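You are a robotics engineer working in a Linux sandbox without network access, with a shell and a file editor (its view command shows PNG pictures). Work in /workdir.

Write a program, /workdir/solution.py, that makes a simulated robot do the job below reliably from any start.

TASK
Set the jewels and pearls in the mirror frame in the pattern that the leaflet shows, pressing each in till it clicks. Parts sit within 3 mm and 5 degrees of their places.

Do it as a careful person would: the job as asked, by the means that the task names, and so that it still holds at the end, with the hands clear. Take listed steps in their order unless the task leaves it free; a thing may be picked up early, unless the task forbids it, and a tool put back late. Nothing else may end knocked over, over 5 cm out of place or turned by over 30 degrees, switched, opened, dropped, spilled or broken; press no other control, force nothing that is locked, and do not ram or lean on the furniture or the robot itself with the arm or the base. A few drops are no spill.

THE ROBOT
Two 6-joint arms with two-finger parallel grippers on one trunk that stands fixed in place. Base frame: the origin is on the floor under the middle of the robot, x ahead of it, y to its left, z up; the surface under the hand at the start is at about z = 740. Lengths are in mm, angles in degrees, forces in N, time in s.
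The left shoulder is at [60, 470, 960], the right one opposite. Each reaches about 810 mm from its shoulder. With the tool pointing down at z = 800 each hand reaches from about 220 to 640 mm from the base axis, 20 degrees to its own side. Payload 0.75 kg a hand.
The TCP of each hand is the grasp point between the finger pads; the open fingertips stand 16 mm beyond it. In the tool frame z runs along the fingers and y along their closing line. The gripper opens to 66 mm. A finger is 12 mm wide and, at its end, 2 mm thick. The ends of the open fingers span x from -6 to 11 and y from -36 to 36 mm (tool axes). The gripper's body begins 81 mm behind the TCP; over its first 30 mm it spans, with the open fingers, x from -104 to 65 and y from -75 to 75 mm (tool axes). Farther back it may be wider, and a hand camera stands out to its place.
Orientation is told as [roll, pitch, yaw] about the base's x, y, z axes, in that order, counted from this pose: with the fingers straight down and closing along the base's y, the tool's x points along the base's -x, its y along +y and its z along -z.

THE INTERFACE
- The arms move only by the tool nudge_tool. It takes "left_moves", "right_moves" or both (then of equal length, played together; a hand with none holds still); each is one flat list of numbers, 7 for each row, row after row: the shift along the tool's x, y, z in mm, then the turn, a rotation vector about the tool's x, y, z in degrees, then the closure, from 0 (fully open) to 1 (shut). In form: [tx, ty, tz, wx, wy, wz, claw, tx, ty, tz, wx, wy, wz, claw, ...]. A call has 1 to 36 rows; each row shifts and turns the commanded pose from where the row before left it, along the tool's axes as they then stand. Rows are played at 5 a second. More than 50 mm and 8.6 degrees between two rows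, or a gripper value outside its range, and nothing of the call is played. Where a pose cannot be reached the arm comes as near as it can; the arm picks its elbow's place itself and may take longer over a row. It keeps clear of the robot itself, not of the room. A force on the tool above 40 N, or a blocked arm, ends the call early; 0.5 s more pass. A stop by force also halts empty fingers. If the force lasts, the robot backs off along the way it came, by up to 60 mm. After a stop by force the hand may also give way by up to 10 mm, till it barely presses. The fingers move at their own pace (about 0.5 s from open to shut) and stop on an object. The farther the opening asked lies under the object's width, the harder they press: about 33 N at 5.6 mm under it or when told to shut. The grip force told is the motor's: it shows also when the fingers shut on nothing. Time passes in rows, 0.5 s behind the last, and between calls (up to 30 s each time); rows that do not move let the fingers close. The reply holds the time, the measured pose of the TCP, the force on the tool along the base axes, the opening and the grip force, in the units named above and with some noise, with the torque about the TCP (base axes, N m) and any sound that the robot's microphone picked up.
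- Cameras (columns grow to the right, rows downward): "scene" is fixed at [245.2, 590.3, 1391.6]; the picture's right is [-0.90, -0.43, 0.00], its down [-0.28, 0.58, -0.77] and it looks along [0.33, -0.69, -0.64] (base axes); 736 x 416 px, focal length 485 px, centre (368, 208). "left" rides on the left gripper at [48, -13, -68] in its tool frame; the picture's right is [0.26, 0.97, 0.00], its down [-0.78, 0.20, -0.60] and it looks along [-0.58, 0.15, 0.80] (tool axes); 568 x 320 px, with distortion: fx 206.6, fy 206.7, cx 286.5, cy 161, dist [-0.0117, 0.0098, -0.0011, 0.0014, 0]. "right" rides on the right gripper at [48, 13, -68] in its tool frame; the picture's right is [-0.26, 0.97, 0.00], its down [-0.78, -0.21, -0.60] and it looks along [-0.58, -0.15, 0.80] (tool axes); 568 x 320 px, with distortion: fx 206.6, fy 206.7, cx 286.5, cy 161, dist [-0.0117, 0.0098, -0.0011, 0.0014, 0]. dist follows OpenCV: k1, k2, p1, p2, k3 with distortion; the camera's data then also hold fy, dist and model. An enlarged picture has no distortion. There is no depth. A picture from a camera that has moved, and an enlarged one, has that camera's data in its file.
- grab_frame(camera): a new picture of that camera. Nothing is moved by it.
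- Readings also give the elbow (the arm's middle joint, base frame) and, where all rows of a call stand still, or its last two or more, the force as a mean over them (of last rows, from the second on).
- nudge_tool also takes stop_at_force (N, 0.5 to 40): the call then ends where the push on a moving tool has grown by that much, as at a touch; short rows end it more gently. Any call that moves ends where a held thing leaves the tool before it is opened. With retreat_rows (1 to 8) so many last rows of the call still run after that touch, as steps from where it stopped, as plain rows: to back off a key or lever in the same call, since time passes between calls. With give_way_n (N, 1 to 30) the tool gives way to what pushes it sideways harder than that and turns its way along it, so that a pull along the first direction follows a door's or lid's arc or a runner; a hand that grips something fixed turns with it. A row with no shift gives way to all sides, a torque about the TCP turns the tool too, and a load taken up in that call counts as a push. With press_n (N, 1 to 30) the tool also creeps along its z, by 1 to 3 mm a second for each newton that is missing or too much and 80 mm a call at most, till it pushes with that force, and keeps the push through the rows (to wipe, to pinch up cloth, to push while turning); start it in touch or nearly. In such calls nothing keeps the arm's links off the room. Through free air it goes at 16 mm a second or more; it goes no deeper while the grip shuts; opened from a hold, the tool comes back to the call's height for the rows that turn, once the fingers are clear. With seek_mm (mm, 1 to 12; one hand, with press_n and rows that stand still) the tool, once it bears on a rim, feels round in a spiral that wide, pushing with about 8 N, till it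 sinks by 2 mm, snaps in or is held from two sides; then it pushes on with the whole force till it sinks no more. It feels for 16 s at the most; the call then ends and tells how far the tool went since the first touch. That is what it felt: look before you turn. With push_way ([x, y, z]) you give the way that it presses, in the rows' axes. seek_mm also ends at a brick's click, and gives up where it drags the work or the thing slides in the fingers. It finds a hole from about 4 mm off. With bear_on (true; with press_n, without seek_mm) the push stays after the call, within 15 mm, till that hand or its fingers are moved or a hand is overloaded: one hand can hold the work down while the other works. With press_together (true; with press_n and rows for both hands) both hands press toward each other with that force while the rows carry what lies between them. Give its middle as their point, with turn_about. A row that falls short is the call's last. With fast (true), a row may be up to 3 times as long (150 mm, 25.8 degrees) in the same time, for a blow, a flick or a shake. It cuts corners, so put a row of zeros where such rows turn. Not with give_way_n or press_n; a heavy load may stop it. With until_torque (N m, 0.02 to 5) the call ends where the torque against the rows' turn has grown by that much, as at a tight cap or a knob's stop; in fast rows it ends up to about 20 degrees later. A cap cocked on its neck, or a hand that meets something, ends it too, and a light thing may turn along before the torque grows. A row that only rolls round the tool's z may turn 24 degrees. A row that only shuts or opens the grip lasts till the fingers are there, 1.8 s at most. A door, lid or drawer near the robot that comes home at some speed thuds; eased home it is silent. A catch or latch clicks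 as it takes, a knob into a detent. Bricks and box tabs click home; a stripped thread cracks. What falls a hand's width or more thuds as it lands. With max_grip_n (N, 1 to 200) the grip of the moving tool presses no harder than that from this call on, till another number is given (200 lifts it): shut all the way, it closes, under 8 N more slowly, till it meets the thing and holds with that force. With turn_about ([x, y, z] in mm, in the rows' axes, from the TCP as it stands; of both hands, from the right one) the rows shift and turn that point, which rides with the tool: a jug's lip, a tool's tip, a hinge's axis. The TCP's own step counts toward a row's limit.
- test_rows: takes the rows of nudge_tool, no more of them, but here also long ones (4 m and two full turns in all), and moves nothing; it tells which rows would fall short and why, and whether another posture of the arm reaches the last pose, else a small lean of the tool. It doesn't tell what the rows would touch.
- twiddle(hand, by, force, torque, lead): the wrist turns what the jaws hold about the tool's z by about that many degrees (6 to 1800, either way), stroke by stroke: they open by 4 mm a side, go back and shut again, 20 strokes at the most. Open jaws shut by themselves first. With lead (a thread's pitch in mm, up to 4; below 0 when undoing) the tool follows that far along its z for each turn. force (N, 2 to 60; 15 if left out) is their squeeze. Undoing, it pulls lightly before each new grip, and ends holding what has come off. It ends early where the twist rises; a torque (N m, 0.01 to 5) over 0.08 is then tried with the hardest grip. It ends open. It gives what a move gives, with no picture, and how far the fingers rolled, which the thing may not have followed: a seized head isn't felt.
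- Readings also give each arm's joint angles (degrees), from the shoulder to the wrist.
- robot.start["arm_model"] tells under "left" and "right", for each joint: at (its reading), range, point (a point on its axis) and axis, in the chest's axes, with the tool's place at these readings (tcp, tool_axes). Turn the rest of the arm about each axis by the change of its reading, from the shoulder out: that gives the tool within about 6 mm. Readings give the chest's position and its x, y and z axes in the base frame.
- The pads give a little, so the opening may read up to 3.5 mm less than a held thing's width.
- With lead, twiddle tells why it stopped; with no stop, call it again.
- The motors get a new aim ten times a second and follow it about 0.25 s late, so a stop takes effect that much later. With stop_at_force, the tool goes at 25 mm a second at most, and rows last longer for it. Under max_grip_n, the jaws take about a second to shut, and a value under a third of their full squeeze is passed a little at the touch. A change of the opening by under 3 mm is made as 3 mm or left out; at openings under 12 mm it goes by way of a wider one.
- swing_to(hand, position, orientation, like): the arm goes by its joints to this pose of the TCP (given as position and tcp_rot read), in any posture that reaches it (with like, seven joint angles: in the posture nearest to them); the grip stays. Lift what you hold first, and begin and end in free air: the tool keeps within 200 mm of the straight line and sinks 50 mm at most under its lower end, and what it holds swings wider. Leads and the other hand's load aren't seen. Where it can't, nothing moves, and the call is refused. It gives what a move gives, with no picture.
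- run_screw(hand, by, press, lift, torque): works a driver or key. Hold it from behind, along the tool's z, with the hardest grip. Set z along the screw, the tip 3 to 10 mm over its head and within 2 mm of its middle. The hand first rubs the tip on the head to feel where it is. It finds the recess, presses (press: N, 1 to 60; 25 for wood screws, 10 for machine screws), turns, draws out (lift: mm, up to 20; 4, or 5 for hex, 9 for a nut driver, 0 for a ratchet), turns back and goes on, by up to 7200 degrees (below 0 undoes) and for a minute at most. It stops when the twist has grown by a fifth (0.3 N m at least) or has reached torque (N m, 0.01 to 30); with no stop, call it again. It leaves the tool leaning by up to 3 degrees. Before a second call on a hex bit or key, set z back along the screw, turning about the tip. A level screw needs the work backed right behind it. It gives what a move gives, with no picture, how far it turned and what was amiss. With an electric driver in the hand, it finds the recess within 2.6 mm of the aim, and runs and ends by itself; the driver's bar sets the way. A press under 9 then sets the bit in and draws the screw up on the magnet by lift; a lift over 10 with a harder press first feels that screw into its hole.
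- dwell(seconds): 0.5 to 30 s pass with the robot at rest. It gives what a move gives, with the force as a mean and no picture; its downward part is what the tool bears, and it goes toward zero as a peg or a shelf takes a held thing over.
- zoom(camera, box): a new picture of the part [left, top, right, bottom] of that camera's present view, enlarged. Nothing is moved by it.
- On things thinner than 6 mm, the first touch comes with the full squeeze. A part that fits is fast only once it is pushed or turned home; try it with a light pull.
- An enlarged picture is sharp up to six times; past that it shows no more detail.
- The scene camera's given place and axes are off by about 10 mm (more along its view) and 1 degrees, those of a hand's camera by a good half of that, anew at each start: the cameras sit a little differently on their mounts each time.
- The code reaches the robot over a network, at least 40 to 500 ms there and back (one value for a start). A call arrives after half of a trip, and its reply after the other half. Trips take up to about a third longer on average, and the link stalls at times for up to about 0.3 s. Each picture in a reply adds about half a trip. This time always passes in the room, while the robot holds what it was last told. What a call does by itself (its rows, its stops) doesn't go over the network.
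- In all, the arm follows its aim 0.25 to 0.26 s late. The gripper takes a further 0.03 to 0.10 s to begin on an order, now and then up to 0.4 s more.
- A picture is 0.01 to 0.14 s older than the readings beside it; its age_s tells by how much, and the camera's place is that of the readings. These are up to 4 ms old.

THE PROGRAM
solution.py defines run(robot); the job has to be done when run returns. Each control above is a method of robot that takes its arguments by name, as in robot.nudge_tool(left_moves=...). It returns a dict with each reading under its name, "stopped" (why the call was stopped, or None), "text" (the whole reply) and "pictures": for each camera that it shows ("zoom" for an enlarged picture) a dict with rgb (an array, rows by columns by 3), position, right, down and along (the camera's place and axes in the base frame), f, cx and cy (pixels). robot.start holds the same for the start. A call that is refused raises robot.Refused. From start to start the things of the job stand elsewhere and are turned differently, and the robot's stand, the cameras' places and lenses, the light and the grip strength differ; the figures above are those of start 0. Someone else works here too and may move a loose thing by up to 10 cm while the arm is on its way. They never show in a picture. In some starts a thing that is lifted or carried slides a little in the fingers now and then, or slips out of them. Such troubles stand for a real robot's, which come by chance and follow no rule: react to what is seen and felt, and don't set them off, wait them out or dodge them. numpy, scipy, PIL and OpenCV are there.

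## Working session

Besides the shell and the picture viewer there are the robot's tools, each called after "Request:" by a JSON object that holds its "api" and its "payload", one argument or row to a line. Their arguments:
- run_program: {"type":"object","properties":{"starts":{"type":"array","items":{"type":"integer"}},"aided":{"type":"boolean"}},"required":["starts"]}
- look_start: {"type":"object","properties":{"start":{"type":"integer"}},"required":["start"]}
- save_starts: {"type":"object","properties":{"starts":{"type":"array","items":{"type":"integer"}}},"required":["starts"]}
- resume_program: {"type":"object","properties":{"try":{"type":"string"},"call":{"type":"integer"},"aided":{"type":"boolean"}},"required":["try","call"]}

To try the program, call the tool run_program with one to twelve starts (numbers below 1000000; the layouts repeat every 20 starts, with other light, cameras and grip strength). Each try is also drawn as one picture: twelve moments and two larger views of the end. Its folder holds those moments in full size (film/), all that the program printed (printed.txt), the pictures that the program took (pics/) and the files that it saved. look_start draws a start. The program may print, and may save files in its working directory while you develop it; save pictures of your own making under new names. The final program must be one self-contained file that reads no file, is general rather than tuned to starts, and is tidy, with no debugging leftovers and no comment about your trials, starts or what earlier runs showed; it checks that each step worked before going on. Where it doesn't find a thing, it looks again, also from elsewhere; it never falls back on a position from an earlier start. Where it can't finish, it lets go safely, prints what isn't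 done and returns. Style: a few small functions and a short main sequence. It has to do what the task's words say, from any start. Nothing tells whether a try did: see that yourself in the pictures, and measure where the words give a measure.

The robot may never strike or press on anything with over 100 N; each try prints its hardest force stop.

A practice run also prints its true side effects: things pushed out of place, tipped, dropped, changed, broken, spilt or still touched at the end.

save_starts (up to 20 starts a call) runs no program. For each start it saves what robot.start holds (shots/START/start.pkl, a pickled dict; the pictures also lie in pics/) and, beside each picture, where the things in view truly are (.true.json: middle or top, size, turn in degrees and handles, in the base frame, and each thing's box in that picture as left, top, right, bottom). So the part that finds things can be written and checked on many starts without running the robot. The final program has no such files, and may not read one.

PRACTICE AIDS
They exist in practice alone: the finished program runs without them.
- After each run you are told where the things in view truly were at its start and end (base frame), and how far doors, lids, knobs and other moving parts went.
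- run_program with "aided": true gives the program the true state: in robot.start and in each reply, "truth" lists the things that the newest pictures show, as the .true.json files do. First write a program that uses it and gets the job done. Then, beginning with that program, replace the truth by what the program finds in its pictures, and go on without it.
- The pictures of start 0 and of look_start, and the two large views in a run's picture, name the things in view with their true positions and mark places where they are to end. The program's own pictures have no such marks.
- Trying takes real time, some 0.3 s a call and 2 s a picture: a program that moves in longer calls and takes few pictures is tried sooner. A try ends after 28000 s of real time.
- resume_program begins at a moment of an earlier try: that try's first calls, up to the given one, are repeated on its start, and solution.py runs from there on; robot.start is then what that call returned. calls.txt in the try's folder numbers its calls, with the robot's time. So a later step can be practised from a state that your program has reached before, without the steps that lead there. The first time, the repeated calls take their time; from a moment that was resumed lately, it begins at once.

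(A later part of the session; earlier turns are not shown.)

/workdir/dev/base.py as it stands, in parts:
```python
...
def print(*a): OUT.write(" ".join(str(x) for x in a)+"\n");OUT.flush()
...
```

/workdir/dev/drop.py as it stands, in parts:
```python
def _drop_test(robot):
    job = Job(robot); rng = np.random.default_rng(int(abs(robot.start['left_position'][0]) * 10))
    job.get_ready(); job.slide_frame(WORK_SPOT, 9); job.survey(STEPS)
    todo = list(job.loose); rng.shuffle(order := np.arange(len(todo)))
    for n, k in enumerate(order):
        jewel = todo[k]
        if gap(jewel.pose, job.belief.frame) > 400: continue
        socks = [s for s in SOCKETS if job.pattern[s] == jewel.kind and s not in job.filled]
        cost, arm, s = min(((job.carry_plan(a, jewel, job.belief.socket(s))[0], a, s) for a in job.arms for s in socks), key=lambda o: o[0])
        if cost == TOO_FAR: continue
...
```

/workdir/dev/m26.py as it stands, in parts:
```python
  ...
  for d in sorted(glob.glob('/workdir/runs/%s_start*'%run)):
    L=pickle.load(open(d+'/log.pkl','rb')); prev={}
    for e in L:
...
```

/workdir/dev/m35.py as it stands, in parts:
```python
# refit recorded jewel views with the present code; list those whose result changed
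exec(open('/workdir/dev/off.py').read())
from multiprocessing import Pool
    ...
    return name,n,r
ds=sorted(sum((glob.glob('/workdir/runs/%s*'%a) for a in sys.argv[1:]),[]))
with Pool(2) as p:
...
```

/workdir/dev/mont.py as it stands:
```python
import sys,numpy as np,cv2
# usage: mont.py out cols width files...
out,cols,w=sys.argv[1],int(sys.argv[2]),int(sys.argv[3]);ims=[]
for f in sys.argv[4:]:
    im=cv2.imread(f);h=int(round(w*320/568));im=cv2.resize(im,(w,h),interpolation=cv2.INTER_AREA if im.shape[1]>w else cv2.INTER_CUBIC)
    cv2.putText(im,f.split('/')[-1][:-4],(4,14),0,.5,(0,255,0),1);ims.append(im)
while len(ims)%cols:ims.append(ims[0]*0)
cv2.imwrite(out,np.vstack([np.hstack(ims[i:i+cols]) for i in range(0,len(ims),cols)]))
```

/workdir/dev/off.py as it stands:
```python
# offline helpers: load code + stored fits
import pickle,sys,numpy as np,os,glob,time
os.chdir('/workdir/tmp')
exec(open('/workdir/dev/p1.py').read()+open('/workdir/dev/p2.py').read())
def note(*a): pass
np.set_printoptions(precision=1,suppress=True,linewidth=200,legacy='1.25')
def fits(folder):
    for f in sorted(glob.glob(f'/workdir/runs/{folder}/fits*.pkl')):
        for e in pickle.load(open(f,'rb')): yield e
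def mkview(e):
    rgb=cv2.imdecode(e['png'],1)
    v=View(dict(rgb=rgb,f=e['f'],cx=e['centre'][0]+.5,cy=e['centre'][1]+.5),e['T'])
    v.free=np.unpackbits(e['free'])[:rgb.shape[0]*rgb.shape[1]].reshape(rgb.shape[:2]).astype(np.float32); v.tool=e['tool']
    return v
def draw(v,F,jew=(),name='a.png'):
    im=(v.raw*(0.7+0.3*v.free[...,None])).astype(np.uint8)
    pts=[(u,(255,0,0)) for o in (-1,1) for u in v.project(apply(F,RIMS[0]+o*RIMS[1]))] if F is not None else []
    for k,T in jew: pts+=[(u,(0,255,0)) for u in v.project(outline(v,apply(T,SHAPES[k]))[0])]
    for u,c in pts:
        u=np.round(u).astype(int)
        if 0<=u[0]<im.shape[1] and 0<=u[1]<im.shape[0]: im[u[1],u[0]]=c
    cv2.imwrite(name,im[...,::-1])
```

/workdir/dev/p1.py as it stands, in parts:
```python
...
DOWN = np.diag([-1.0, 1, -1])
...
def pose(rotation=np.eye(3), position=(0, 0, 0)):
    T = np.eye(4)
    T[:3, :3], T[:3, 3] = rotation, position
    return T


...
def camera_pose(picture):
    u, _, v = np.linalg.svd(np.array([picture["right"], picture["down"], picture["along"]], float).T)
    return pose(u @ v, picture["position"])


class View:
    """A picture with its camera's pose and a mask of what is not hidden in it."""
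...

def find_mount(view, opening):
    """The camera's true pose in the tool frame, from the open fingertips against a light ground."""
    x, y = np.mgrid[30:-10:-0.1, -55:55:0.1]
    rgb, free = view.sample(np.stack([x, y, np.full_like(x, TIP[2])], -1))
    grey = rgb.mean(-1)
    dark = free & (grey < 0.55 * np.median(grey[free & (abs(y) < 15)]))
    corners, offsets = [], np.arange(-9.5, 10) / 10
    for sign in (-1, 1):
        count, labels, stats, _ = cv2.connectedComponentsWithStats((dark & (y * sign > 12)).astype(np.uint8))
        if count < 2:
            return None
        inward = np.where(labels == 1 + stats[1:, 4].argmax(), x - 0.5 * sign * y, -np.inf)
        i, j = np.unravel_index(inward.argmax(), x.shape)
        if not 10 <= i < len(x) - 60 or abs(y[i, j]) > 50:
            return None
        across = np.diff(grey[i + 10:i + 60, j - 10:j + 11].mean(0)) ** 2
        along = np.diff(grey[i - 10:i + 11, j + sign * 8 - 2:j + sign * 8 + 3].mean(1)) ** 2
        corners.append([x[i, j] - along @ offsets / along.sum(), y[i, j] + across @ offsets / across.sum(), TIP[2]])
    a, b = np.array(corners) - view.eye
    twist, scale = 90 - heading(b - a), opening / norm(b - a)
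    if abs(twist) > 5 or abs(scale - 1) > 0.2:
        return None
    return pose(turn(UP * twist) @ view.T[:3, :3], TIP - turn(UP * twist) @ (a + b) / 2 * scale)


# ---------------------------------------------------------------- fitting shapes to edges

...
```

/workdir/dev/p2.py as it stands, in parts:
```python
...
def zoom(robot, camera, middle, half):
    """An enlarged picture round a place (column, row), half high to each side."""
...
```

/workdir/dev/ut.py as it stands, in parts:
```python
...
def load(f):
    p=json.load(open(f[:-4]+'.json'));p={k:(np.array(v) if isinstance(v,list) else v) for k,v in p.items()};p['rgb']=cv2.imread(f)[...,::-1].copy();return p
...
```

Request:
{"api": "run_program", "payload": {
  "starts": [152,140,160,161,162,163,164,165,166,167,168,169],
  "aided": false
}}

```text
start 152: the program ran to its end; ended at 968 s after 781 calls; force stops 0; side effects: none; picture: runs/023_start152/film.png
truly, at the start (base frame, mm): square purple jewel middle [485.0, 215.0, 758.0], turned -90.0 degrees; dome pearl middle [615.0, -235.0, 759.0], turned -90.0 degrees; round pink jewel middle [485.0, 275.0, 758.0], turned -90.0 degrees; dome pearl middle [615.0, 275.0, 759.0], turned -90.0 degrees; square purple jewel middle [550.0, 155.0, 758.0], turned -90.0 degrees; round blue jewel middle [550.0, -175.0, 758.0], turned -90.0 degrees; round blue jewel middle [485.0, 155.0, 758.0], turned -90.0 degrees; dome pearl middle [550.0, 275.0, 759.0], turned -90.0 degrees; dome pearl middle [550.0, 215.0, 759.0], turned -90.0 degrees; round pink jewel middle [550.0, -295.0, 758.0], turned -90.0 degrees; round pink jewel middle [485.0, -295.0, 758.0], turned -90.0 degrees; square purple jewel middle [615.0, -295.0, 758.0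], turned -90.0 degrees; round blue jewel middle [550.0, -235.0, 758.0], turned -90.0 degrees; dome pearl middle [615.0, 155.0, 759.0], turned -90.0 degrees; round blue jewel middle [485.0, -235.0, 758.0], turned -90.0 degrees; square purple jewel middle [615.0, 215.0, 758.0], turned -90.0 degrees
truly, at the end (base frame, mm): square purple jewel middle [472.0, 54.0, 769.0], turned -174.0 degrees; dome pearl middle [642.0, -51.0, 770.0], turned -74.0 degrees; round pink jewel middle [512.0, 58.0, 769.0], turned -109.0 degrees; dome pearl middle [635.0, 28.0, 770.0], turned -109.0 degrees; square purple jewel middle [631.0, 68.0, 769.0], turned -85.0 degrees; round blue jewel middle [606.0, -95.0, 769.0], turned -79.0 degrees; round blue jewel middle [591.0, 65.0, 769.0], turned -91.0 degrees; dome pearl middle [479.0, -26.0, 770.0], turned -120.0 degrees; dome pearl middle [551.0, 61.0, 770.0], turned -104.0 degrees; round pink jewel middle [638.0, -11.0, 769.0], turned -110.0 degrees; round pink jewel middle [526.0, -102.0, 769.0], turned -65.0 degrees; square purple jewel middle [645.0, -91.0, 769.0], turned -84.0 degrees; round blue jewel middle [475.0, 14.0, 769.0], turned -66.0 degrees; dome pearl middle [566.0, -98.0, 770.0], turned -80.0 degrees; round blue jewel middle [482.0, -66.0, 769.0], turned -75.0 degrees; square purple jewel middle [486.0, -105.0, 768.0], turned -173.0 degrees
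Every jewel has clicked in its place.

start 140: the program ran to its end; ended at 1104 s after 797 calls; force stops 0; side effects: none; picture: runs/023_start140/film.png
truly, at the start (base frame, mm): square purple jewel middle [485.0, 215.0, 758.0], turned -90.0 degrees; dome pearl middle [615.0, -235.0, 759.0], turned -90.0 degrees; round pink jewel middle [485.0, 275.0, 758.0], turned -90.0 degrees; dome pearl middle [615.0, 275.0, 759.0], turned -90.0 degrees; square purple jewel middle [550.0, 155.0, 758.0], turned -90.0 degrees; round blue jewel middle [550.0, -175.0, 758.0], turned -90.0 degrees; round blue jewel middle [485.0, 155.0, 758.0], turned -90.0 degrees; dome pearl middle [550.0, 275.0, 759.0], turned -90.0 degrees; dome pearl middle [550.0, 215.0, 759.0], turned -90.0 degrees; round pink jewel middle [550.0, -295.0, 758.0], turned -90.0 degrees; round pink jewel middle [485.0, -295.0, 758.0], turned -90.0 degrees; square purple jewel middle [615.0, -295.0, 758.0], turned -90.0 degrees; round blue jewel middle [550.0, -235.0, 758.0], turned -90.0 degrees; dome pearl middle [615.0, 155.0, 759.0], turned -90.0 degrees; round blue jewel middle [485.0, -235.0, 758.0], turned -90.0 degrees; square purple jewel middle [615.0, 215.0, 758.0], turned -90.0 degrees
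truly, at the end (base frame, mm): square purple jewel middle [479.0, 56.0, 769.0], turned -176.0 degrees; dome pearl middle [647.0, -52.0, 770.0], turned -76.0 degrees; round pink jewel middle [519.0, 59.0, 769.0], turned -112.0 degrees; dome pearl middle [641.0, 28.0, 770.0], turned -112.0 degrees; square purple jewel middle [639.0, 67.0, 769.0], turned -85.0 degrees; round blue jewel middle [487.0, -63.0, 769.0], turned -78.0 degrees; round blue jewel middle [599.0, 65.0, 769.0], turned -94.0 degrees; dome pearl middle [485.0, -24.0, 770.0], turned -124.0 degrees; dome pearl middle [559.0, 62.0, 770.0], turned -107.0 degrees; round pink jewel middle [644.0, -12.0, 769.0], turned -113.0 degrees; round pink jewel middle [530.0, -101.0, 769.0], turned -67.0 degrees; square purple jewel middle [650.0, -92.0, 769.0], turned -86.0 degrees; round blue jewel middle [482.0, 16.0, 769.0], turned -66.0 degrees; dome pearl middle [570.0, -98.0, 770.0], turned -98.0 degrees; round blue jewel middle [610.0, -95.0, 769.0], turned -79.0 degrees; square purple jewel middle [490.0, -103.0, 769.0], turned -175.0 degrees
Every jewel has clicked in its place.

start 160: the program ran to its end; ended at 829 s after 682 calls; force stops 0; side effects: none; picture: runs/023_start160/film.png
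truly, at the start (base frame, mm): square purple jewel middle [485.0, 215.0, 758.0], turned -90.0 degrees; dome pearl middle [615.0, -235.0, 759.0], turned -90.0 degrees; round pink jewel middle [485.0, 275.0, 758.0], turned -90.0 degrees; dome pearl middle [615.0, 275.0, 759.0], turned -90.0 degrees; square purple jewel middle [550.0, 155.0, 758.0], turned -90.0 degrees; round blue jewel middle [550.0, -175.0, 758.0], turned -90.0 degrees; round blue jewel middle [485.0, 155.0, 758.0], turned -90.0 degrees; dome pearl middle [550.0, 275.0, 759.0], turned -90.0 degrees; dome pearl middle [550.0, 215.0, 759.0], turned -90.0 degrees; round pink jewel middle [550.0, -295.0, 758.0], turned -90.0 degrees; round pink jewel middle [485.0, -295.0, 758.0], turned -90.0 degrees; square purple jewel middle [615.0, -295.0, 758.0], turned -90.0 degrees; round blue jewel middle [550.0, -235.0, 758.0], turned -90.0 degrees; dome pearl middle [615.0, 155.0, 759.0], turned -90.0 degrees; round blue jewel middle [485.0, -235.0, 758.0], turned -90.0 degrees; square purple jewel middle [615.0, 215.0, 758.0], turned -90.0 degrees
truly, at the end (base frame, mm): square purple jewel middle [468.0, 51.0, 769.0], turned -173.0 degrees; dome pearl middle [639.0, -54.0, 770.0], turned -87.0 degrees; round pink jewel middle [508.0, 55.0, 769.0], turned -108.0 degrees; dome pearl middle [631.0, 26.0, 770.0], turned -124.0 degrees; square purple jewel middle [628.0, 66.0, 769.0], turned -86.0 degrees; round blue jewel middle [603.0, -97.0, 769.0], turned -80.0 degrees; round blue jewel middle [588.0, 62.0, 769.0], turned -90.0 degrees; dome pearl middle [548.0, 58.0, 770.0], turned -110.0 degrees; dome pearl middle [476.0, -29.0, 770.0], turned -114.0 degrees; round pink jewel middle [523.0, -105.0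, 769.0], turned -62.0 degrees; round pink jewel middle [635.0, -14.0, 769.0], turned -115.0 degrees; square purple jewel middle [643.0, -94.0, 769.0], turned -85.0 degrees; round blue jewel middle [472.0, 11.0, 769.0], turned -66.0 degrees; dome pearl middle [563.0, -101.0, 770.0], turned -94.0 degrees; round blue jewel middle [480.0, -68.0, 769.0], turned -76.0 degrees; square purple jewel middle [483.0, -108.0, 769.0], turned -175.0 degrees
Every jewel has clicked in its place.

start 161: the program ran to its end; ended at 875 s after 700 calls; force stops 0; side effects: none; picture: runs/023_start161/film.png
truly, at the start (base frame, mm): square purple jewel middle [485.0, 215.0, 758.0], turned -90.0 degrees; dome pearl middle [615.0, -235.0, 759.0], turned -90.0 degrees; round pink jewel middle [485.0, 275.0, 758.0], turned -90.0 degrees; dome pearl middle [615.0, 275.0, 759.0], turned -90.0 degrees; square purple jewel middle [550.0, 155.0, 758.0], turned -90.0 degrees; round blue jewel middle [550.0, -175.0, 758.0], turned -90.0 degrees; round blue jewel middle [485.0, 155.0, 758.0], turned -90.0 degrees; dome pearl middle [550.0, 275.0, 759.0], turned -90.0 degrees; dome pearl middle [550.0, 215.0, 759.0], turned -90.0 degrees; round pink jewel middle [550.0, -295.0, 758.0], turned -90.0 degrees; round pink jewel middle [485.0, -295.0, 758.0], turned -90.0 degrees; square purple jewel middle [615.0, -295.0, 758.0], turned -90.0 degrees; round blue jewel middle [550.0, -235.0, 758.0], turned -90.0 degrees; dome pearl middle [615.0, 155.0, 759.0], turned -90.0 degrees; round blue jewel middle [485.0, -235.0, 758.0], turned -90.0 degrees; square purple jewel middle [615.0, 215.0, 758.0], turned -90.0 degrees
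truly, at the end (base frame, mm): square purple jewel middle [473.0, 59.0, 769.0], turned -175.0 degrees; dome pearl middle [641.0, -49.0, 770.0], turned -33.0 degrees; round pink jewel middle [513.0, 62.0, 769.0], turned -107.0 degrees; dome pearl middle [635.0, 31.0, 770.0], turned -107.0 degrees; square purple jewel middle [632.0, 71.0, 769.0], turned -85.0 degrees; round blue jewel middle [476.0, 19.0, 769.0], turned -72.0 degrees; round blue jewel middle [592.0, 68.0, 769.0], turned -89.0 degrees; dome pearl middle [478.0, -20.0, 770.0], turned -120.0 degrees; dome pearl middle [552.0, 65.0, 770.0], turned -101.0 degrees; round pink jewel middle [638.0, -9.0, 769.0], turned -111.0 degrees; round pink jewel middle [524.0, -97.0, 769.0], turned -65.0 degrees; square purple jewel middle [644.0, -89.0, 769.0], turned -87.0 degrees; round blue jewel middle [481.0, -60.0, 769.0], turned -71.0 degrees; dome pearl middle [564.0, -94.0, 770.0], turned -78.0 degrees; round blue jewel middle [604.0, -91.0, 769.0], turned -76.0 degrees; square purple jewel middle [484.0, -100.0, 769.0], turned -175.0 degrees
Every jewel has clicked in its place.

start 162: the program ran to its end; ended at 882 s after 727 calls; force stops 0; side effects: none; picture: runs/023_start162/film.png
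truly, at the start (base frame, mm): square purple jewel middle [485.0, 215.0, 758.0], turned -90.0 degrees; dome pearl middle [615.0, -235.0, 759.0], turned -90.0 degrees; round pink jewel middle [485.0, 275.0, 758.0], turned -90.0 degrees; dome pearl middle [615.0, 275.0, 759.0], turned -90.0 degrees; square purple jewel middle [550.0, 155.0, 758.0], turned -90.0 degrees; round blue jewel middle [550.0, -175.0, 758.0], turned -90.0 degrees; round blue jewel middle [485.0, 155.0, 758.0], turned -90.0 degrees; dome pearl middle [550.0, 275.0, 759.0], turned -90.0 degrees; dome pearl middle [550.0, 215.0, 759.0], turned -90.0 degrees; round pink jewel middle [550.0, -295.0, 758.0], turned -90.0 degrees; round pink jewel middle [485.0, -295.0, 758.0], turned -90.0 degrees; square purple jewel middle [615.0, -295.0, 758.0], turned -90.0 degrees; round blue jewel middle [550.0, -235.0, 758.0], turned -90.0 degrees; dome pearl middle [615.0, 155.0, 759.0], turned -90.0 degrees; round blue jewel middle [485.0, -235.0, 758.0], turned -90.0 degrees; square purple jewel middle [615.0, 215.0, 758.0], turned -90.0 degrees
truly, at the end (base frame, mm): square purple jewel middle [470.0, 50.0, 769.0], turned -174.0 degrees; dome pearl middle [642.0, -54.0, 770.0], turned -70.0 degrees; round pink jewel middle [510.0, 54.0, 769.0], turned -108.0 degrees; dome pearl middle [633.0, 26.0, 770.0], turned -109.0 degrees; square purple jewel middle [629.0, 66.0, 769.0], turned -83.0 degrees; round blue jewel middle [606.0, -98.0, 769.0], turned -79.0 degrees; round blue jewel middle [590.0, 62.0, 769.0], turned -89.0 degrees; dome pearl middle [478.0, -30.0, 770.0], turned -120.0 degrees; dome pearl middle [550.0, 58.0, 770.0], turned -102.0 degrees; round pink jewel middle [637.0, -14.0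, 769.0], turned -111.0 degrees; round pink jewel middle [526.0, -106.0, 769.0], turned -64.0 degrees; square purple jewel middle [646.0, -94.0, 769.0], turned -85.0 degrees; round blue jewel middle [482.0, -70.0, 769.0], turned -72.0 degrees; dome pearl middle [566.0, -102.0, 770.0], turned -79.0 degrees; round blue jewel middle [474.0, 10.0, 769.0], turned -70.0 degrees; square purple jewel middle [486.0, -110.0, 769.0], turned -175.0 degrees
Every jewel has clicked in its place.

start 163: the program ran to its end; ended at 1002 s after 769 calls; force stops 4, the hardest at 40 N; side effects: none; picture: runs/023_start163/film.png
truly, at the start (base frame, mm): square purple jewel middle [485.0, 215.0, 758.0], turned -90.0 degrees; dome pearl middle [615.0, -235.0, 759.0], turned -90.0 degrees; round pink jewel middle [485.0, 275.0, 758.0], turned -90.0 degrees; dome pearl middle [615.0, 275.0, 759.0], turned -90.0 degrees; square purple jewel middle [550.0, 155.0, 758.0], turned -90.0 degrees; round blue jewel middle [550.0, -175.0, 758.0], turned -90.0 degrees; round blue jewel middle [485.0, 155.0, 758.0], turned -90.0 degrees; dome pearl middle [550.0, 275.0, 759.0], turned -90.0 degrees; dome pearl middle [550.0, 215.0, 759.0], turned -90.0 degrees; round pink jewel middle [550.0, -295.0, 758.0], turned -90.0 degrees; round pink jewel middle [485.0, -295.0, 758.0], turned -90.0 degrees; square purple jewel middle [615.0, -295.0, 758.0], turned -90.0 degrees; round blue jewel middle [550.0, -235.0, 758.0], turned -90.0 degrees; dome pearl middle [615.0, 155.0, 759.0], turned -90.0 degrees; round blue jewel middle [485.0, -235.0, 758.0], turned -90.0 degrees; square purple jewel middle [615.0, 215.0, 758.0], turned -90.0 degrees
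truly, at the end (base frame, mm): square purple jewel middle [455.0, 50.0, 769.0], turned -174.0 degrees; dome pearl middle [626.0, -54.0, 770.0], turned -57.0 degrees; round pink jewel middle [495.0, 54.0, 769.0], turned -111.0 degrees; dome pearl middle [618.0, 25.0, 770.0], turned -111.0 degrees; square purple jewel middle [470.0, -109.0, 769.0], turned -177.0 degrees; round blue jewel middle [590.0, -98.0, 769.0], turned -81.0 degrees; round blue jewel middle [575.0, 61.0, 769.0], turned -93.0 degrees; dome pearl middle [535.0, 58.0, 770.0], turned -112.0 degrees; dome pearl middle [463.0, -30.0, 770.0], turned -116.0 degrees; round pink jewel middle [622.0, -15.0, 769.0], turned -112.0 degrees; round pink jewel middle [510.0, -105.0, 769.0], turned -67.0 degrees; square purple jewel middle [629.0, -94.0, 768.0], turned -85.0 degrees; round blue jewel middle [467.0, -69.0, 769.0], turned -71.0 degrees; dome pearl middle [550.0, -102.0, 770.0], turned -81.0 degrees; round blue jewel middle [459.0, 10.0, 769.0], turned -69.0 degrees; square purple jewel middle [615.0, 65.0, 769.0], turned -84.0 degrees
Every jewel has clicked in its place.

start 164: the program ran to its end; ended at 929 s after 644 calls; force stops 0; side effects: none; picture: runs/023_start164/film.png
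truly, at the start (base frame, mm): square purple jewel middle [485.0, 215.0, 758.0], turned -90.0 degrees; dome pearl middle [615.0, -235.0, 759.0], turned -90.0 degrees; round pink jewel middle [485.0, 275.0, 758.0], turned -90.0 degrees; dome pearl middle [615.0, 275.0, 759.0], turned -90.0 degrees; square purple jewel middle [550.0, 155.0, 758.0], turned -90.0 degrees; round blue jewel middle [550.0, -175.0, 758.0], turned -90.0 degrees; round blue jewel middle [485.0, 155.0, 758.0], turned -90.0 degrees; dome pearl middle [550.0, 275.0, 759.0], turned -90.0 degrees; dome pearl middle [550.0, 215.0, 759.0], turned -90.0 degrees; round pink jewel middle [550.0, -295.0, 758.0], turned -90.0 degrees; round pink jewel middle [485.0, -295.0, 758.0], turned -90.0 degrees; square purple jewel middle [615.0, -295.0, 758.0], turned -90.0 degrees; round blue jewel middle [550.0, -235.0, 758.0], turned -90.0 degrees; dome pearl middle [615.0, 155.0, 759.0], turned -90.0 degrees; round blue jewel middle [485.0, -235.0, 758.0], turned -90.0 degrees; square purple jewel middle [615.0, 215.0, 758.0], turned -90.0 degrees
truly, at the end (base frame, mm): square purple jewel middle [482.0, 79.0, 769.0], turned 178.0 degrees; dome pearl middle [639.0, -46.0, 770.0], turned -58.0 degrees; round pink jewel middle [522.0, 78.0, 769.0], turned -111.0 degrees; dome pearl middle [558.0, -83.0, 770.0], turned -94.0 degrees; square purple jewel middle [642.0, 74.0, 769.0], turned -91.0 degrees; round blue jewel middle [481.0, 39.0, 769.0], turned -71.0 degrees; round blue jewel middle [602.0, 75.0, 769.0], turned -93.0 degrees; dome pearl middle [480.0, -1.0, 770.0], turned -123.0 degrees; dome pearl middle [562.0, 76.0, 770.0], turned -136.0 degrees; round pink jewel middle [640.0, -6.0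, 769.0], turned -113.0 degrees; round pink jewel middle [518.0, -82.0, 769.0], turned -67.0 degrees; square purple jewel middle [638.0, -86.0, 769.0], turned -92.0 degrees; round blue jewel middle [598.0, -85.0, 769.0], turned -76.0 degrees; dome pearl middle [641.0, 34.0, 770.0], turned -135.0 degrees; round blue jewel middle [479.0, -41.0, 769.0], turned -73.0 degrees; square purple jewel middle [478.0, -81.0, 769.0], turned 178.0 degrees
Every jewel has clicked in its place.

start 165: the program ran to its end; ended at 1127 s after 734 calls; force stops 0; side effects: none; picture: runs/023_start165/film.png
truly, at the start (base frame, mm): square purple jewel middle [485.0, 215.0, 758.0], turned -90.0 degrees; dome pearl middle [615.0, -235.0, 759.0], turned -90.0 degrees; round pink jewel middle [485.0, 275.0, 758.0], turned -90.0 degrees; dome pearl middle [615.0, 275.0, 759.0], turned -90.0 degrees; square purple jewel middle [550.0, 155.0, 758.0], turned -90.0 degrees; round blue jewel middle [550.0, -175.0, 758.0], turned -90.0 degrees; round blue jewel middle [485.0, 155.0, 758.0], turned -90.0 degrees; dome pearl middle [550.0, 275.0, 759.0], turned -90.0 degrees; dome pearl middle [550.0, 215.0, 759.0], turned -90.0 degrees; round pink jewel middle [550.0, -295.0, 758.0], turned -90.0 degrees; round pink jewel middle [485.0, -295.0, 758.0], turned -90.0 degrees; square purple jewel middle [615.0, -295.0, 758.0], turned -90.0 degrees; round blue jewel middle [550.0, -235.0, 758.0], turned -90.0 degrees; dome pearl middle [615.0, 155.0, 759.0], turned -90.0 degrees; round blue jewel middle [485.0, -235.0, 758.0], turned -90.0 degrees; square purple jewel middle [615.0, 215.0, 758.0], turned -90.0 degrees
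truly, at the end (base frame, mm): square purple jewel middle [472.0, 52.0, 769.0], turned -174.0 degrees; dome pearl middle [642.0, -54.0, 770.0], turned -75.0 degrees; round pink jewel middle [512.0, 55.0, 769.0], turned -110.0 degrees; dome pearl middle [635.0, 26.0, 770.0], turned -110.0 degrees; square purple jewel middle [631.0, 66.0, 769.0], turned -83.0 degrees; round blue jewel middle [476.0, 12.0, 769.0], turned -72.0 degrees; round blue jewel middle [592.0, 62.0, 769.0], turned -91.0 degrees; dome pearl middle [479.0, -28.0, 770.0], turned -122.0 degrees; dome pearl middle [552.0, 59.0, 770.0], turned -105.0 degrees; round pink jewel middle [639.0, -14.0, 769.0], turned -115.0 degrees; round pink jewel middle [526.0, -104.0, 769.0], turned -66.0 degrees; square purple jewel middle [646.0, -93.0, 769.0], turned -84.0 degrees; round blue jewel middle [606.0, -97.0, 769.0], turned -74.0 degrees; dome pearl middle [566.0, -101.0, 770.0], turned -81.0 degrees; round blue jewel middle [483.0, -68.0, 769.0], turned -76.0 degrees; square purple jewel middle [486.0, -108.0, 769.0], turned -176.0 degrees
Every jewel has clicked in its place.

start 166: the program ran to its end; ended at 837 s after 653 calls; force stops 0; side effects: none; picture: runs/023_start166/film.png
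truly, at the start (base frame, mm): square purple jewel middle [485.0, 215.0, 758.0], turned -90.0 degrees; dome pearl middle [615.0, -235.0, 759.0], turned -90.0 degrees; round pink jewel middle [485.0, 275.0, 758.0], turned -90.0 degrees; dome pearl middle [615.0, 275.0, 759.0], turned -90.0 degrees; square purple jewel middle [550.0, 155.0, 758.0], turned -90.0 degrees; round blue jewel middle [550.0, -175.0, 758.0], turned -90.0 degrees; round blue jewel middle [485.0, 155.0, 758.0], turned -90.0 degrees; dome pearl middle [550.0, 275.0, 759.0], turned -90.0 degrees; dome pearl middle [550.0, 215.0, 759.0], turned -90.0 degrees; round pink jewel middle [550.0, -295.0, 758.0], turned -90.0 degrees; round pink jewel middle [485.0, -295.0, 758.0], turned -90.0 degrees; square purple jewel middle [615.0, -295.0, 758.0], turned -90.0 degrees; round blue jewel middle [550.0, -235.0, 758.0], turned -90.0 degrees; dome pearl middle [615.0, 155.0, 759.0], turned -90.0 degrees; round blue jewel middle [485.0, -235.0, 758.0], turned -90.0 degrees; square purple jewel middle [615.0, 215.0, 758.0], turned -90.0 degrees
truly, at the end (base frame, mm): square purple jewel middle [468.0, 53.0, 769.0], turned -174.0 degrees; dome pearl middle [640.0, -50.0, 770.0], turned -84.0 degrees; round pink jewel middle [508.0, 57.0, 769.0], turned -108.0 degrees; dome pearl middle [632.0, 29.0, 770.0], turned -108.0 degrees; square purple jewel middle [628.0, 69.0, 768.0], turned -84.0 degrees; round blue jewel middle [473.0, 13.0, 769.0], turned -72.0 degrees; round blue jewel middle [588.0, 65.0, 769.0], turned -90.0 degrees; dome pearl middle [477.0, -27.0, 770.0], turned -119.0 degrees; dome pearl middle [548.0, 61.0, 770.0], turned -103.0 degrees; round pink jewel middle [636.0, -11.0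, 769.0], turned -111.0 degrees; round pink jewel middle [525.0, -102.0, 769.0], turned -66.0 degrees; square purple jewel middle [644.0, -90.0, 769.0], turned -84.0 degrees; round blue jewel middle [604.0, -94.0, 769.0], turned -74.0 degrees; dome pearl middle [565.0, -98.0, 770.0], turned -79.0 degrees; round blue jewel middle [481.0, -67.0, 769.0], turned -75.0 degrees; square purple jewel middle [485.0, -107.0, 769.0], turned -173.0 degrees
Every jewel has clicked in its place.

start 167: the program ran to its end; ended at 13 s after 13 calls; force stops 0; side effects: none; picture: runs/023_start167/film.png
truly, at the start (base frame, mm): square purple jewel middle [485.0, 215.0, 758.0], turned -90.0 degrees; dome pearl middle [615.0, -235.0, 759.0], turned -90.0 degrees; round pink jewel middle [485.0, 275.0, 758.0], turned -90.0 degrees; dome pearl middle [615.0, 275.0, 759.0], turned -90.0 degrees; square purple jewel middle [550.0, 155.0, 758.0], turned -90.0 degrees; round blue jewel middle [550.0, -175.0, 758.0], turned -90.0 degrees; round blue jewel middle [485.0, 155.0, 758.0], turned -90.0 degrees; dome pearl middle [550.0, 275.0, 759.0], turned -90.0 degrees; dome pearl middle [550.0, 215.0, 759.0], turned -90.0 degrees; round pink jewel middle [550.0, -295.0, 758.0], turned -90.0 degrees; round pink jewel middle [485.0, -295.0, 758.0], turned -90.0 degrees; square purple jewel middle [615.0, -295.0, 758.0], turned -90.0 degrees; round blue jewel middle [550.0, -235.0, 758.0], turned -90.0 degrees; dome pearl middle [615.0, 155.0, 759.0], turned -90.0 degrees; round blue jewel middle [485.0, -235.0, 758.0], turned -90.0 degrees; square purple jewel middle [615.0, 215.0, 758.0], turned -90.0 degrees
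truly, at the end (base frame, mm): square purple jewel middle [485.0, 215.0, 758.0], turned -90.0 degrees; dome pearl middle [615.0, -235.0, 759.0], turned -90.0 degrees; round pink jewel middle [485.0, 275.0, 758.0], turned -90.0 degrees; dome pearl middle [615.0, 275.0, 759.0], turned -90.0 degrees; square purple jewel middle [550.0, 155.0, 758.0], turned -90.0 degrees; round blue jewel middle [550.0, -175.0, 758.0], turned -90.0 degrees; round blue jewel middle [485.0, 155.0, 758.0], turned -90.0 degrees; dome pearl middle [550.0, 275.0, 759.0], turned -90.0 degrees; dome pearl middle [550.0, 215.0, 759.0], turned -90.0 degrees; round pink jewel middle [550.0, -295.0, 758.0], turned -90.0 degrees; round pink jewel middle [485.0, -295.0, 758.0], turned -90.0 degrees; square purple jewel middle [615.0, -295.0, 758.0], turned -90.0 degrees; round blue jewel middle [550.0, -235.0, 758.0], turned -90.0 degrees; dome pearl middle [615.0, 155.0, 759.0], turned -90.0 degrees; round blue jewel middle [485.0, -235.0, 758.0], turned -90.0 degrees; square purple jewel middle [615.0, 215.0, 758.0], turned -90.0 degrees
Stopped: the left camera doesn't make out its fingertips.
Not done: jewel at (-2, -2), jewel at (-2, -1), jewel at (-2, 0), jewel at (-2, 1), jewel at (-2, 2), jewel at (-1, -2), jewel at (-1, 2), jewel at (0, -2), jewel at (0, 2), jewel at (1, -2), jewel at (1, 2), jewel at (2, -2), jewel at (2, -1), jewel at (2, 0), jewel at (2, 1), jewel at (2, 2).

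start 168: the program ran to its end; ended at 941 s after 774 calls; force stops 4, the hardest at 40 N; side effects: none; picture: runs/023_start168/film.png
truly, at the start (base frame, mm): square purple jewel middle [485.0, 215.0, 758.0], turned -90.0 degrees; dome pearl middle [615.0, -235.0, 759.0], turned -90.0 degrees; round pink jewel middle [485.0, 275.0, 758.0], turned -90.0 degrees; dome pearl middle [615.0, 275.0, 759.0], turned -90.0 degrees; square purple jewel middle [550.0, 155.0, 758.0], turned -90.0 degrees; round blue jewel middle [550.0, -175.0, 758.0], turned -90.0 degrees; round blue jewel middle [485.0, 155.0, 758.0], turned -90.0 degrees; dome pearl middle [550.0, 275.0, 759.0], turned -90.0 degrees; dome pearl middle [550.0, 215.0, 759.0], turned -90.0 degrees; round pink jewel middle [550.0, -295.0, 758.0], turned -90.0 degrees; round pink jewel middle [485.0, -295.0, 758.0], turned -90.0 degrees; square purple jewel middle [615.0, -295.0, 758.0], turned -90.0 degrees; round blue jewel middle [550.0, -235.0, 758.0], turned -90.0 degrees; dome pearl middle [615.0, 155.0, 759.0], turned -90.0 degrees; round blue jewel middle [485.0, -235.0, 758.0], turned -90.0 degrees; square purple jewel middle [615.0, 215.0, 758.0], turned -90.0 degrees
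truly, at the end (base frame, mm): square purple jewel middle [460.0, 55.0, 769.0], turned -176.0 degrees; dome pearl middle [627.0, -55.0, 770.0], turned -71.0 degrees; round pink jewel middle [500.0, 58.0, 769.0], turned -111.0 degrees; dome pearl middle [622.0, 25.0, 770.0], turned -111.0 degrees; square purple jewel middle [620.0, 65.0, 769.0], turned -86.0 degrees; round blue jewel middle [590.0, -97.0, 769.0], turned -80.0 degrees; round blue jewel middle [580.0, 63.0, 769.0], turned -92.0 degrees; dome pearl middle [465.0, -25.0, 770.0], turned -124.0 degrees; dome pearl middle [540.0, 60.0, 770.0], turned -105.0 degrees; round pink jewel middle [625.0, -15.0, 769.0], turned -112.0 degrees; round pink jewel middle [510.0, -102.0, 769.0], turned -64.0 degrees; square purple jewel middle [630.0, -94.0, 769.0], turned -87.0 degrees; round blue jewel middle [468.0, -65.0, 769.0], turned -71.0 degrees; dome pearl middle [550.0, -99.0, 770.0], turned -82.0 degrees; round blue jewel middle [463.0, 15.0, 769.0], turned -69.0 degrees; square purple jewel middle [470.0, -105.0, 769.0], turned -177.0 degrees
Every jewel has clicked in its place.

start 169: the program ran to its end; ended at 1016 s after 746 calls; force stops 0; side effects: none; picture: runs/023_start169/film.png
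truly, at the start (base frame, mm): square purple jewel middle [485.0, 215.0, 758.0], turned -90.0 degrees; dome pearl middle [615.0, -235.0, 759.0], turned -90.0 degrees; round pink jewel middle [485.0, 275.0, 758.0], turned -90.0 degrees; dome pearl middle [615.0, 275.0, 759.0], turned -90.0 degrees; square purple jewel middle [550.0, 155.0, 758.0], turned -90.0 degrees; round blue jewel middle [550.0, -175.0, 758.0], turned -90.0 degrees; round blue jewel middle [485.0, 155.0, 758.0], turned -90.0 degrees; dome pearl middle [550.0, 275.0, 759.0], turned -90.0 degrees; dome pearl middle [550.0, 215.0, 759.0], turned -90.0 degrees; round pink jewel middle [550.0, -295.0, 758.0], turned -90.0 degrees; round pink jewel middle [485.0, -295.0, 758.0], turned -90.0 degrees; square purple jewel middle [615.0, -295.0, 758.0], turned -90.0 degrees; round blue jewel middle [550.0, -235.0, 758.0], turned -90.0 degrees; dome pearl middle [615.0, 155.0, 759.0], turned -90.0 degrees; round blue jewel middle [485.0, -235.0, 758.0], turned -90.0 degrees; square purple jewel middle [615.0, 215.0, 758.0], turned -90.0 degrees
truly, at the end (base frame, mm): square purple jewel middle [465.0, 52.0, 769.0], turned -173.0 degrees; dome pearl middle [637.0, -50.0, 770.0], turned -71.0 degrees; round pink jewel middle [505.0, 56.0, 769.0], turned -111.0 degrees; dome pearl middle [629.0, 29.0, 770.0], turned -111.0 degrees; square purple jewel middle [483.0, -107.0, 768.0], turned -176.0 degrees; round blue jewel middle [602.0, -94.0, 769.0], turned -80.0 degrees; round blue jewel middle [585.0, 65.0, 769.0], turned -92.0 degrees; dome pearl middle [474.0, -28.0, 770.0], turned -124.0 degrees; dome pearl middle [545.0, 60.0, 770.0], turned -105.0 degrees; round pink jewel middle [633.0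, -11.0, 769.0], turned -111.0 degrees; round pink jewel middle [522.0, -103.0, 769.0], turned -66.0 degrees; square purple jewel middle [642.0, -90.0, 769.0], turned -83.0 degrees; round blue jewel middle [470.0, 12.0, 769.0], turned -65.0 degrees; dome pearl middle [562.0, -99.0, 770.0], turned -96.0 degrees; round blue jewel middle [478.0, -68.0, 769.0], turned -74.0 degrees; square purple jewel middle [625.0, 69.0, 769.0], turned -84.0 degrees
Every jewel has clicked in its place.
```

```bash
cd /workdir; cat runs/023_start167/out.txt | cut -c1-200 | head -40; ls runs/023_start167/pics; python3 dev/mont.py /tmp/m.png 3 600 $(ls runs/023_start167/pics/*zoom*.png runs/023_start167/pics/*zoom*.jpg 2>/dev/null | head -6)
```

```text
.travel l 2 tip [244.1 328.9 826.4] lag [ 4.1 -1.1  0.4 -0.   0.1 -0.1] F [ 5.6 -4.3 -3. ] w 66.10
mount None
.travel l 6 tip [248.9 330.9 826.6] lag [-1.1  0.9  0.6 -0.2  0.   0.5] F [-3.9  3.3 -1.1] w 66.10
mount None
.travel l 8 tip [264.7 329.6 803.2] lag [-0.3 -0.4  2.2 -0.3 -0.2 -0.2] F [-3.6  2.8  1.7] w 66.10
mount None
.travel l 9 tip [261.3 328.7 810.1] lag [ 1.3 -1.3 -0.9 -0.2  0.  -0.1] F [ 5.  -3.2 -5. ] w 66.10
mount None
.travel l 11 tip [288.  329.3 822.2] lag [-2.  -0.7  1.2 -0.3 -0.2 -0.1] F [-4.8  2.7  0.5] w 66.10
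mount None
.travel l 13 tip [243.6 328.2 840.8] lag [ 3.6 -1.8 -1.2 -0.1 -0.   0.1] F [ 5.7 -3.2 -2.7] w 66.10
mount None
! Stopped the left camera doesn't make out its fingertips
END [(-2, -2), (-2, -1), (-2, 0), (-2, 1), (-2, 2), (-1, -2), (-1, 2), (0, -2), (0, 2), (1, -2), (1, 2), (2, -2), (2, -1), (2, 0), (2, 1), (2, 2)] [  0.   0. 761.   0.]  d001
000_left.json
000_left.png
000_right.json
000_right.png
000_scene.json
000_scene.png
002_zoom.json
002_zoom.png
005_zoom.json
005_zoom.png
007_zoom.json
007_zoom.png
009_zoom.json
009_zoom.png
012_zoom.json
012_zoom.png
014_zoom.json
014_zoom.png
015_zoom.json
015_zoom.png
```

View /tmp/m.png

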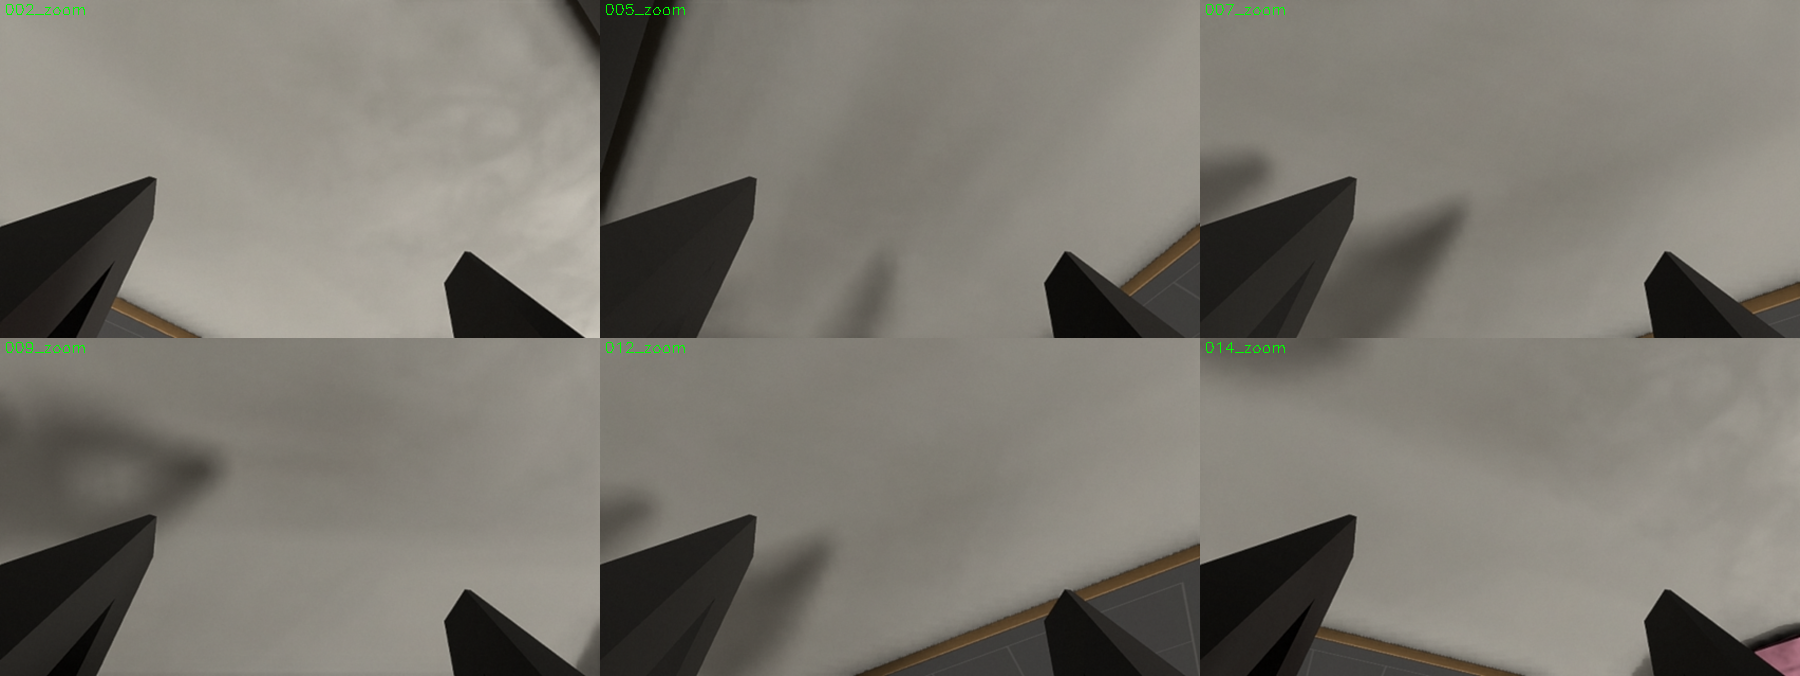

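```bash
cd /workdir && cat dev/m24.py | head -40; python3 dev/m24.py 023 | tail -30; for s in 163 168; do echo == $s; grep -v '^\.' runs/023_start$s/out.txt | grep '=====\|pressed\|LOST' | cut -c1-100 | paste -sd' ' | sed 's/===== /\n/g' | grep 'False\|LOST'; done
```

```text
import glob,re,sys,collections
S=collections.defaultdict(collections.Counter)
for run in sys.argv[1:]:
  for d in sorted(glob.glob(f'/workdir/runs/{run}_start*')):
    key=None
    for l in open(d+'/out.txt'):
        if l.startswith('====='):
            m=re.search(r'===== (\w)\w+ (\w+) .*(\(.*\))',l); key=(m.group(2),m.group(3),m.group(1)) if m and 'aside' not in l and 'slide' not in l else ('other','','')
        elif key:
            c=S[key]
            if l.startswith('take'): c['tilt']+=int(re.findall(r't(\d+)\)',l)[-1]); c['nt']+=1
            if l.startswith('   pressed home'): c['top']+=1; c['topok']+='True' in l
            elif l.startswith('   pressed'): c['n']+=1; c['ok']+='True' in l
            if 'passed its limit' in l: c['stop']+=1
            if 'heard: pop' in l: c['pop']+=1
for k,c in sorted(S.items()):
    if c['n']>=3 or c['pop']: print(*k,'tilt %.0f'%(c['tilt']/max(1,c['nt'])),'in hand %d/%d'%(c['ok'],c['n']),'top %d/%d'%(c['topok'],c['top']),'stops',c['stop'],'pops',c['pop'])
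T=sum(S.values(),collections.Counter()); print({k:T[k] for k in ('n','ok','top','topok','stop','pop')})
blue (-2, -1) r tilt 2 in hand 11/11 top 0/0 stops 0 pops 0
blue (-2, 1) r tilt 17 in hand 11/11 top 0/0 stops 0 pops 0
blue (1, -2) r tilt 11 in hand 11/11 top 0/0 stops 0 pops 0
blue (1, 2) l tilt 7 in hand 11/11 top 0/0 stops 0 pops 0
pearl (-2, 0) l tilt 2 in hand 11/11 top 0/0 stops 0 pops 0
pearl (0, -2) l tilt 34 in hand 11/11 top 0/0 stops 0 pops 0
pearl (0, 2) l tilt 1 in hand 11/11 top 0/0 stops 0 pops 0
pearl (2, -1) r tilt 27 in hand 11/11 top 0/0 stops 0 pops 0
pearl (2, 1) l tilt 23 in hand 11/11 top 0/0 stops 0 pops 0
pink (-1, -2) r tilt 0 in hand 11/11 top 0/0 stops 0 pops 0
pink (-1, 2) l tilt 0 in hand 11/11 top 0/0 stops 0 pops 0
pink (2, 0) r tilt 34 in hand 11/11 top 0/0 stops 0 pops 0
purple (-2, -2) l tilt 25 in hand 9/11 top 0/0 stops 0 pops 0
purple (-2, 2) l tilt 0 in hand 11/11 top 0/0 stops 0 pops 0
purple (2, -2) r tilt 25 in hand 10/11 top 0/0 stops 0 pops 0
purple (2, 2) l tilt 20 in hand 10/11 top 0/0 stops 0 pops 0
{'n': 176, 'ok': 172, 'top': 0, 'topok': 0, 'stop': 8, 'pop': 0}
== 163
right purple [ 616.6 -276.5] (2, -2)    pressed False  
== 168
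```

```bash
cd /workdir && cat > dev/m36.py <<'E'
exec(open('/workdir/dev/off.py').read())
import json
from PIL import Image
src=open('/workdir/dev/p1.py').read(); s=src[src.index('def find_mount'):src.index('# ---------------------------------------------------------------- fitting')]
s=s.replace("        if not 10 <= i","        D.append((x[i,j],y[i,j]))\n        if not 10 <= i").replace("    if abs(twist) > 5","    D.append((twist,scale))\n    if abs(twist) > 5"); exec(s)
np.set_printoptions(precision=2)
for d in sorted(sum((glob.glob('/workdir/runs/%s*'%a) for a in sys.argv[1:]),[])):
    L=pickle.load(open(d+'/log.pkl','rb')); 
    z=sorted(glob.glob(d+'/pics/*zoom.json'))
    if not z: continue
    j=json.load(open(z[0])); rgb=np.array(Image.open(z[0][:-5]+'.png').convert('RGB'))
    r=L[0]['r']
    if int(os.path.basename(z[0])[:3])>2: r=[l for l in L if l['side']=='left'][1]['r']
    read=pose(Rotation.from_euler('xyz',r['left_tcp_rot'],degrees=True).as_matrix()@DOWN,r['left_position'])
    j=j.get('camera',j); pic=dict(j,rgb=rgb)
    v=View(pic,inv(read)@camera_pose(pic)); D=[]; m=find_mount(v,66.1)
    print(d[-12:],v.eye,np.array(D).ravel(),None if m is None else m[:3,3])
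E
cat runs/023_start167/pics/002_zoom.json | head -c 600; echo; python3 dev/m36.py 023 022 021 2>&1 | tail -40; grep 'mount' runs/02[123]*/out.txt | grep -v None | sed 's/.*mount//' | tr -d '[]' | python3 -c "
import sys,numpy as np
a=np.array([[float(x) for x in l.split()] for l in sys.stdin]); a[:,1]=np.where(a[:,1]>0,a[:,1],a[:,1]); print(len(a)); 
for s in (-1,1): b=a[a[:,1]*s>0]; print(b.mean(0),b.std(0),b.min(0),b.max(0))"
```

```text
{"position": [215.1, 297.8, 909.8], "right": [-0.7063, 0.7079, -0.0], "down": [0.5679, 0.5666, 0.597], "along": [0.4227, 0.4216, -0.8022], "f": 420.8, "cx": 284.7, "cy": 210.2, "age_s": 0.016}
021_start140 [ 46.33 -11.91 -67.38] [  6.4  -32.     6.2   34.6   -0.11   1.  ] [ 47.54 -13.49 -67.75]
021_start141 [ 47.23 -12.17 -67.04] [  7.1  -39.9    7.7   28.3    0.48   0.98] [ 46.26  -5.98 -65.08]
021_start142 [ 46.3  -11.43 -66.8 ] [ 10.3  -33.8   10.1   32.8   -0.24   1.  ] [ 43.46 -11.07 -66.94]
021_start143 [ 47.38 -13.22 -67.01] [  4.   -36.9    3.6   38.1   -0.29   0.89] [ 46.1  -12.56 -57.85]
021_start144 [ 48.35 -12.5  -67.13] [  8.1  -34.9    7.7   38.9   -0.38   0.9 ] [ 43.81 -13.27 -59.03]
021_start145 [ 46.43 -11.28 -66.88] [  6.1  -27.6    6.5   39.3    0.34   0.99] [ 47.36 -16.79 -66.46]
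021_start146 [ 47.47 -11.58 -66.98] [  7.9  -29.1    8.    34.8    0.04   1.04] [ 48.67 -15.02 -70.68]
021_start147 [ 47.17 -11.91 -66.88] [ 10.9  -36.6   10.3   28.5   -0.51   1.03] [ 44.81  -8.44 -69.02]
021_start148 [ 47.76 -13.5  -66.51] [  9.9  -32.1    9.7   31.4   -0.18   1.05] [ 47.04 -13.94 -70.4 ]
021_start149 [ 47.52 -13.09 -66.95] [ 13.5  -32.3   13.4   35.8   -0.12   0.98] [ 40.65 -14.61 -65.09]
021_start150 [ 47.13 -11.32 -66.8 ] [ 10.9  -35.8   10.4   38.9   -0.37   0.89] [ 39.87 -11.77 -57.93]
021_start151 [ 47.42 -11.12 -66.42] [ 10.2  -33.7   10.3   42.5    0.05   0.87] [ 39.8  -13.57 -55.95]
022_start126 [ 48.44 -12.35 -66.81] [ 16.5  -33.3   16.5   33.3   -0.03   1.  ] [ 39.46 -12.31 -67.05]
022_start140 [ 46.33 -11.91 -67.38] [  6.4  -32.     6.2   34.6   -0.11   1.  ] [ 47.54 -13.49 -67.75]
022_start152 [ 47.91 -13.22 -66.91] [ 10.4  -33.1    9.7   32.2   -0.58   1.02] [ 45.97 -13.54 -68.85]
022_start153 [ 47.17 -11.08 -67.23] [  9.3  -26.6    9.4   36.5    0.1    1.06] [ 47.45 -16.94 -72.09]
022_start154 [ 47.97 -11.48 -66.67] [ 12.5  -29.7   12.7   36.4    0.11   1.01] [ 42.94 -14.86 -67.15]
022_start155 [ 48.82 -12.63 -66.89] [  4.8  -31.     4.5   41.8   -0.25   0.92] [ 47.76 -16.64 -59.95]
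022_start156 [ 46.71 -13.16 -67.48] [ 12.7  -30.7   13.1   31.4    0.37   1.07] [ 43.65 -14.32 -73.44]
022_start157 [ 46.4  -12.14 -66.7 ] [  8.4  -42.6    8.1   31.5   -0.25   0.9 ] [ 41.6   -6.05 -58.33]
022_start158 [ 47.69 -11.07 -67.16] [ 11.3  -34.1   11.2   31.8   -0.08   1.02] [ 44.38 -10.24 -68.5 ]
022_start159 [ 47.01 -13.09 -66.89] [  9.2  -31.5    9.6   37.3    0.29   0.97] [ 43.76 -15.28 -64.1 ]
023_start140 [ 46.81 -11.66 -67.  ] [  6.7  -31.4    6.5   34.8   -0.27   1.01] [ 47.74 -13.62 -67.6 ]
023_start152 [ 47.89 -13.31 -67.05] [ 10.2  -33.     9.6   32.2   -0.53   1.02] [ 45.98 -13.53 -68.85]
023_start160 [ 47.23 -12.23 -66.96] [  7.6  -30.2    7.5   34.9   -0.17   1.03] [ 48.13 -15.04 -69.29]
023_start161 [ 48.58 -13.4  -67.08] [  2.7  -34.9    2.7   32.6   -0.02   0.99] [ 52.78 -12.14 -66.19]
023_start162 [ 47.96 -13.08 -67.09] [  9.6  -34.9    9.7   35.7    0.11   0.95] [ 43.61 -12.76 -62.57]
023_start163 [ 49.01 -11.88 -66.74] [  6.7  -34.7    6.4   32.    -0.21   1.  ] [ 49.9  -10.8  -66.97]
023_start164 [ 46.55 -13.17 -66.79] [  6.7  -31.7    6.9   32.     0.17   1.05] [ 49.08 -13.83 -70.82]
023_start165 [ 48.03 -12.69 -66.93] [ -0.3  -38.3   -0.9   31.7   -0.46   0.95] [ 53.4   -9.31 -62.73]
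023_start166 [ 46.96 -12.85 -66.73] [  0.1  -31.9    0.    35.    -0.09   1.  ] [ 54.16 -14.5  -66.6 ]
023_start167 [ 48.29 -12.56 -67.32] [ -8.5 -30.2] None
023_start168 [ 46.06 -11.34 -65.62] [  6.3  -29.2    6.1   27.7   -0.28   1.17] [ 54.14 -12.66 -79.88]
023_start169 [ 47.47 -13.42 -67.02] [  7.8  -32.1    7.6   25.5   -0.17   1.16] [ 53.43 -11.94 -80.32]
132
[ 46.36212121 -12.91515152 -66.53333333] [4.05009409 2.62927818 5.51456291] [ 39.3 -17.  -80.3] [ 54.2  -6.  -55.9]
[ 45.02272727  12.54848485 -66.30606061] [4.92436107 4.40403542 6.5976552 ] [ 35.5   4.9 -81.2] [ 52.9  20.7 -55.6]
```

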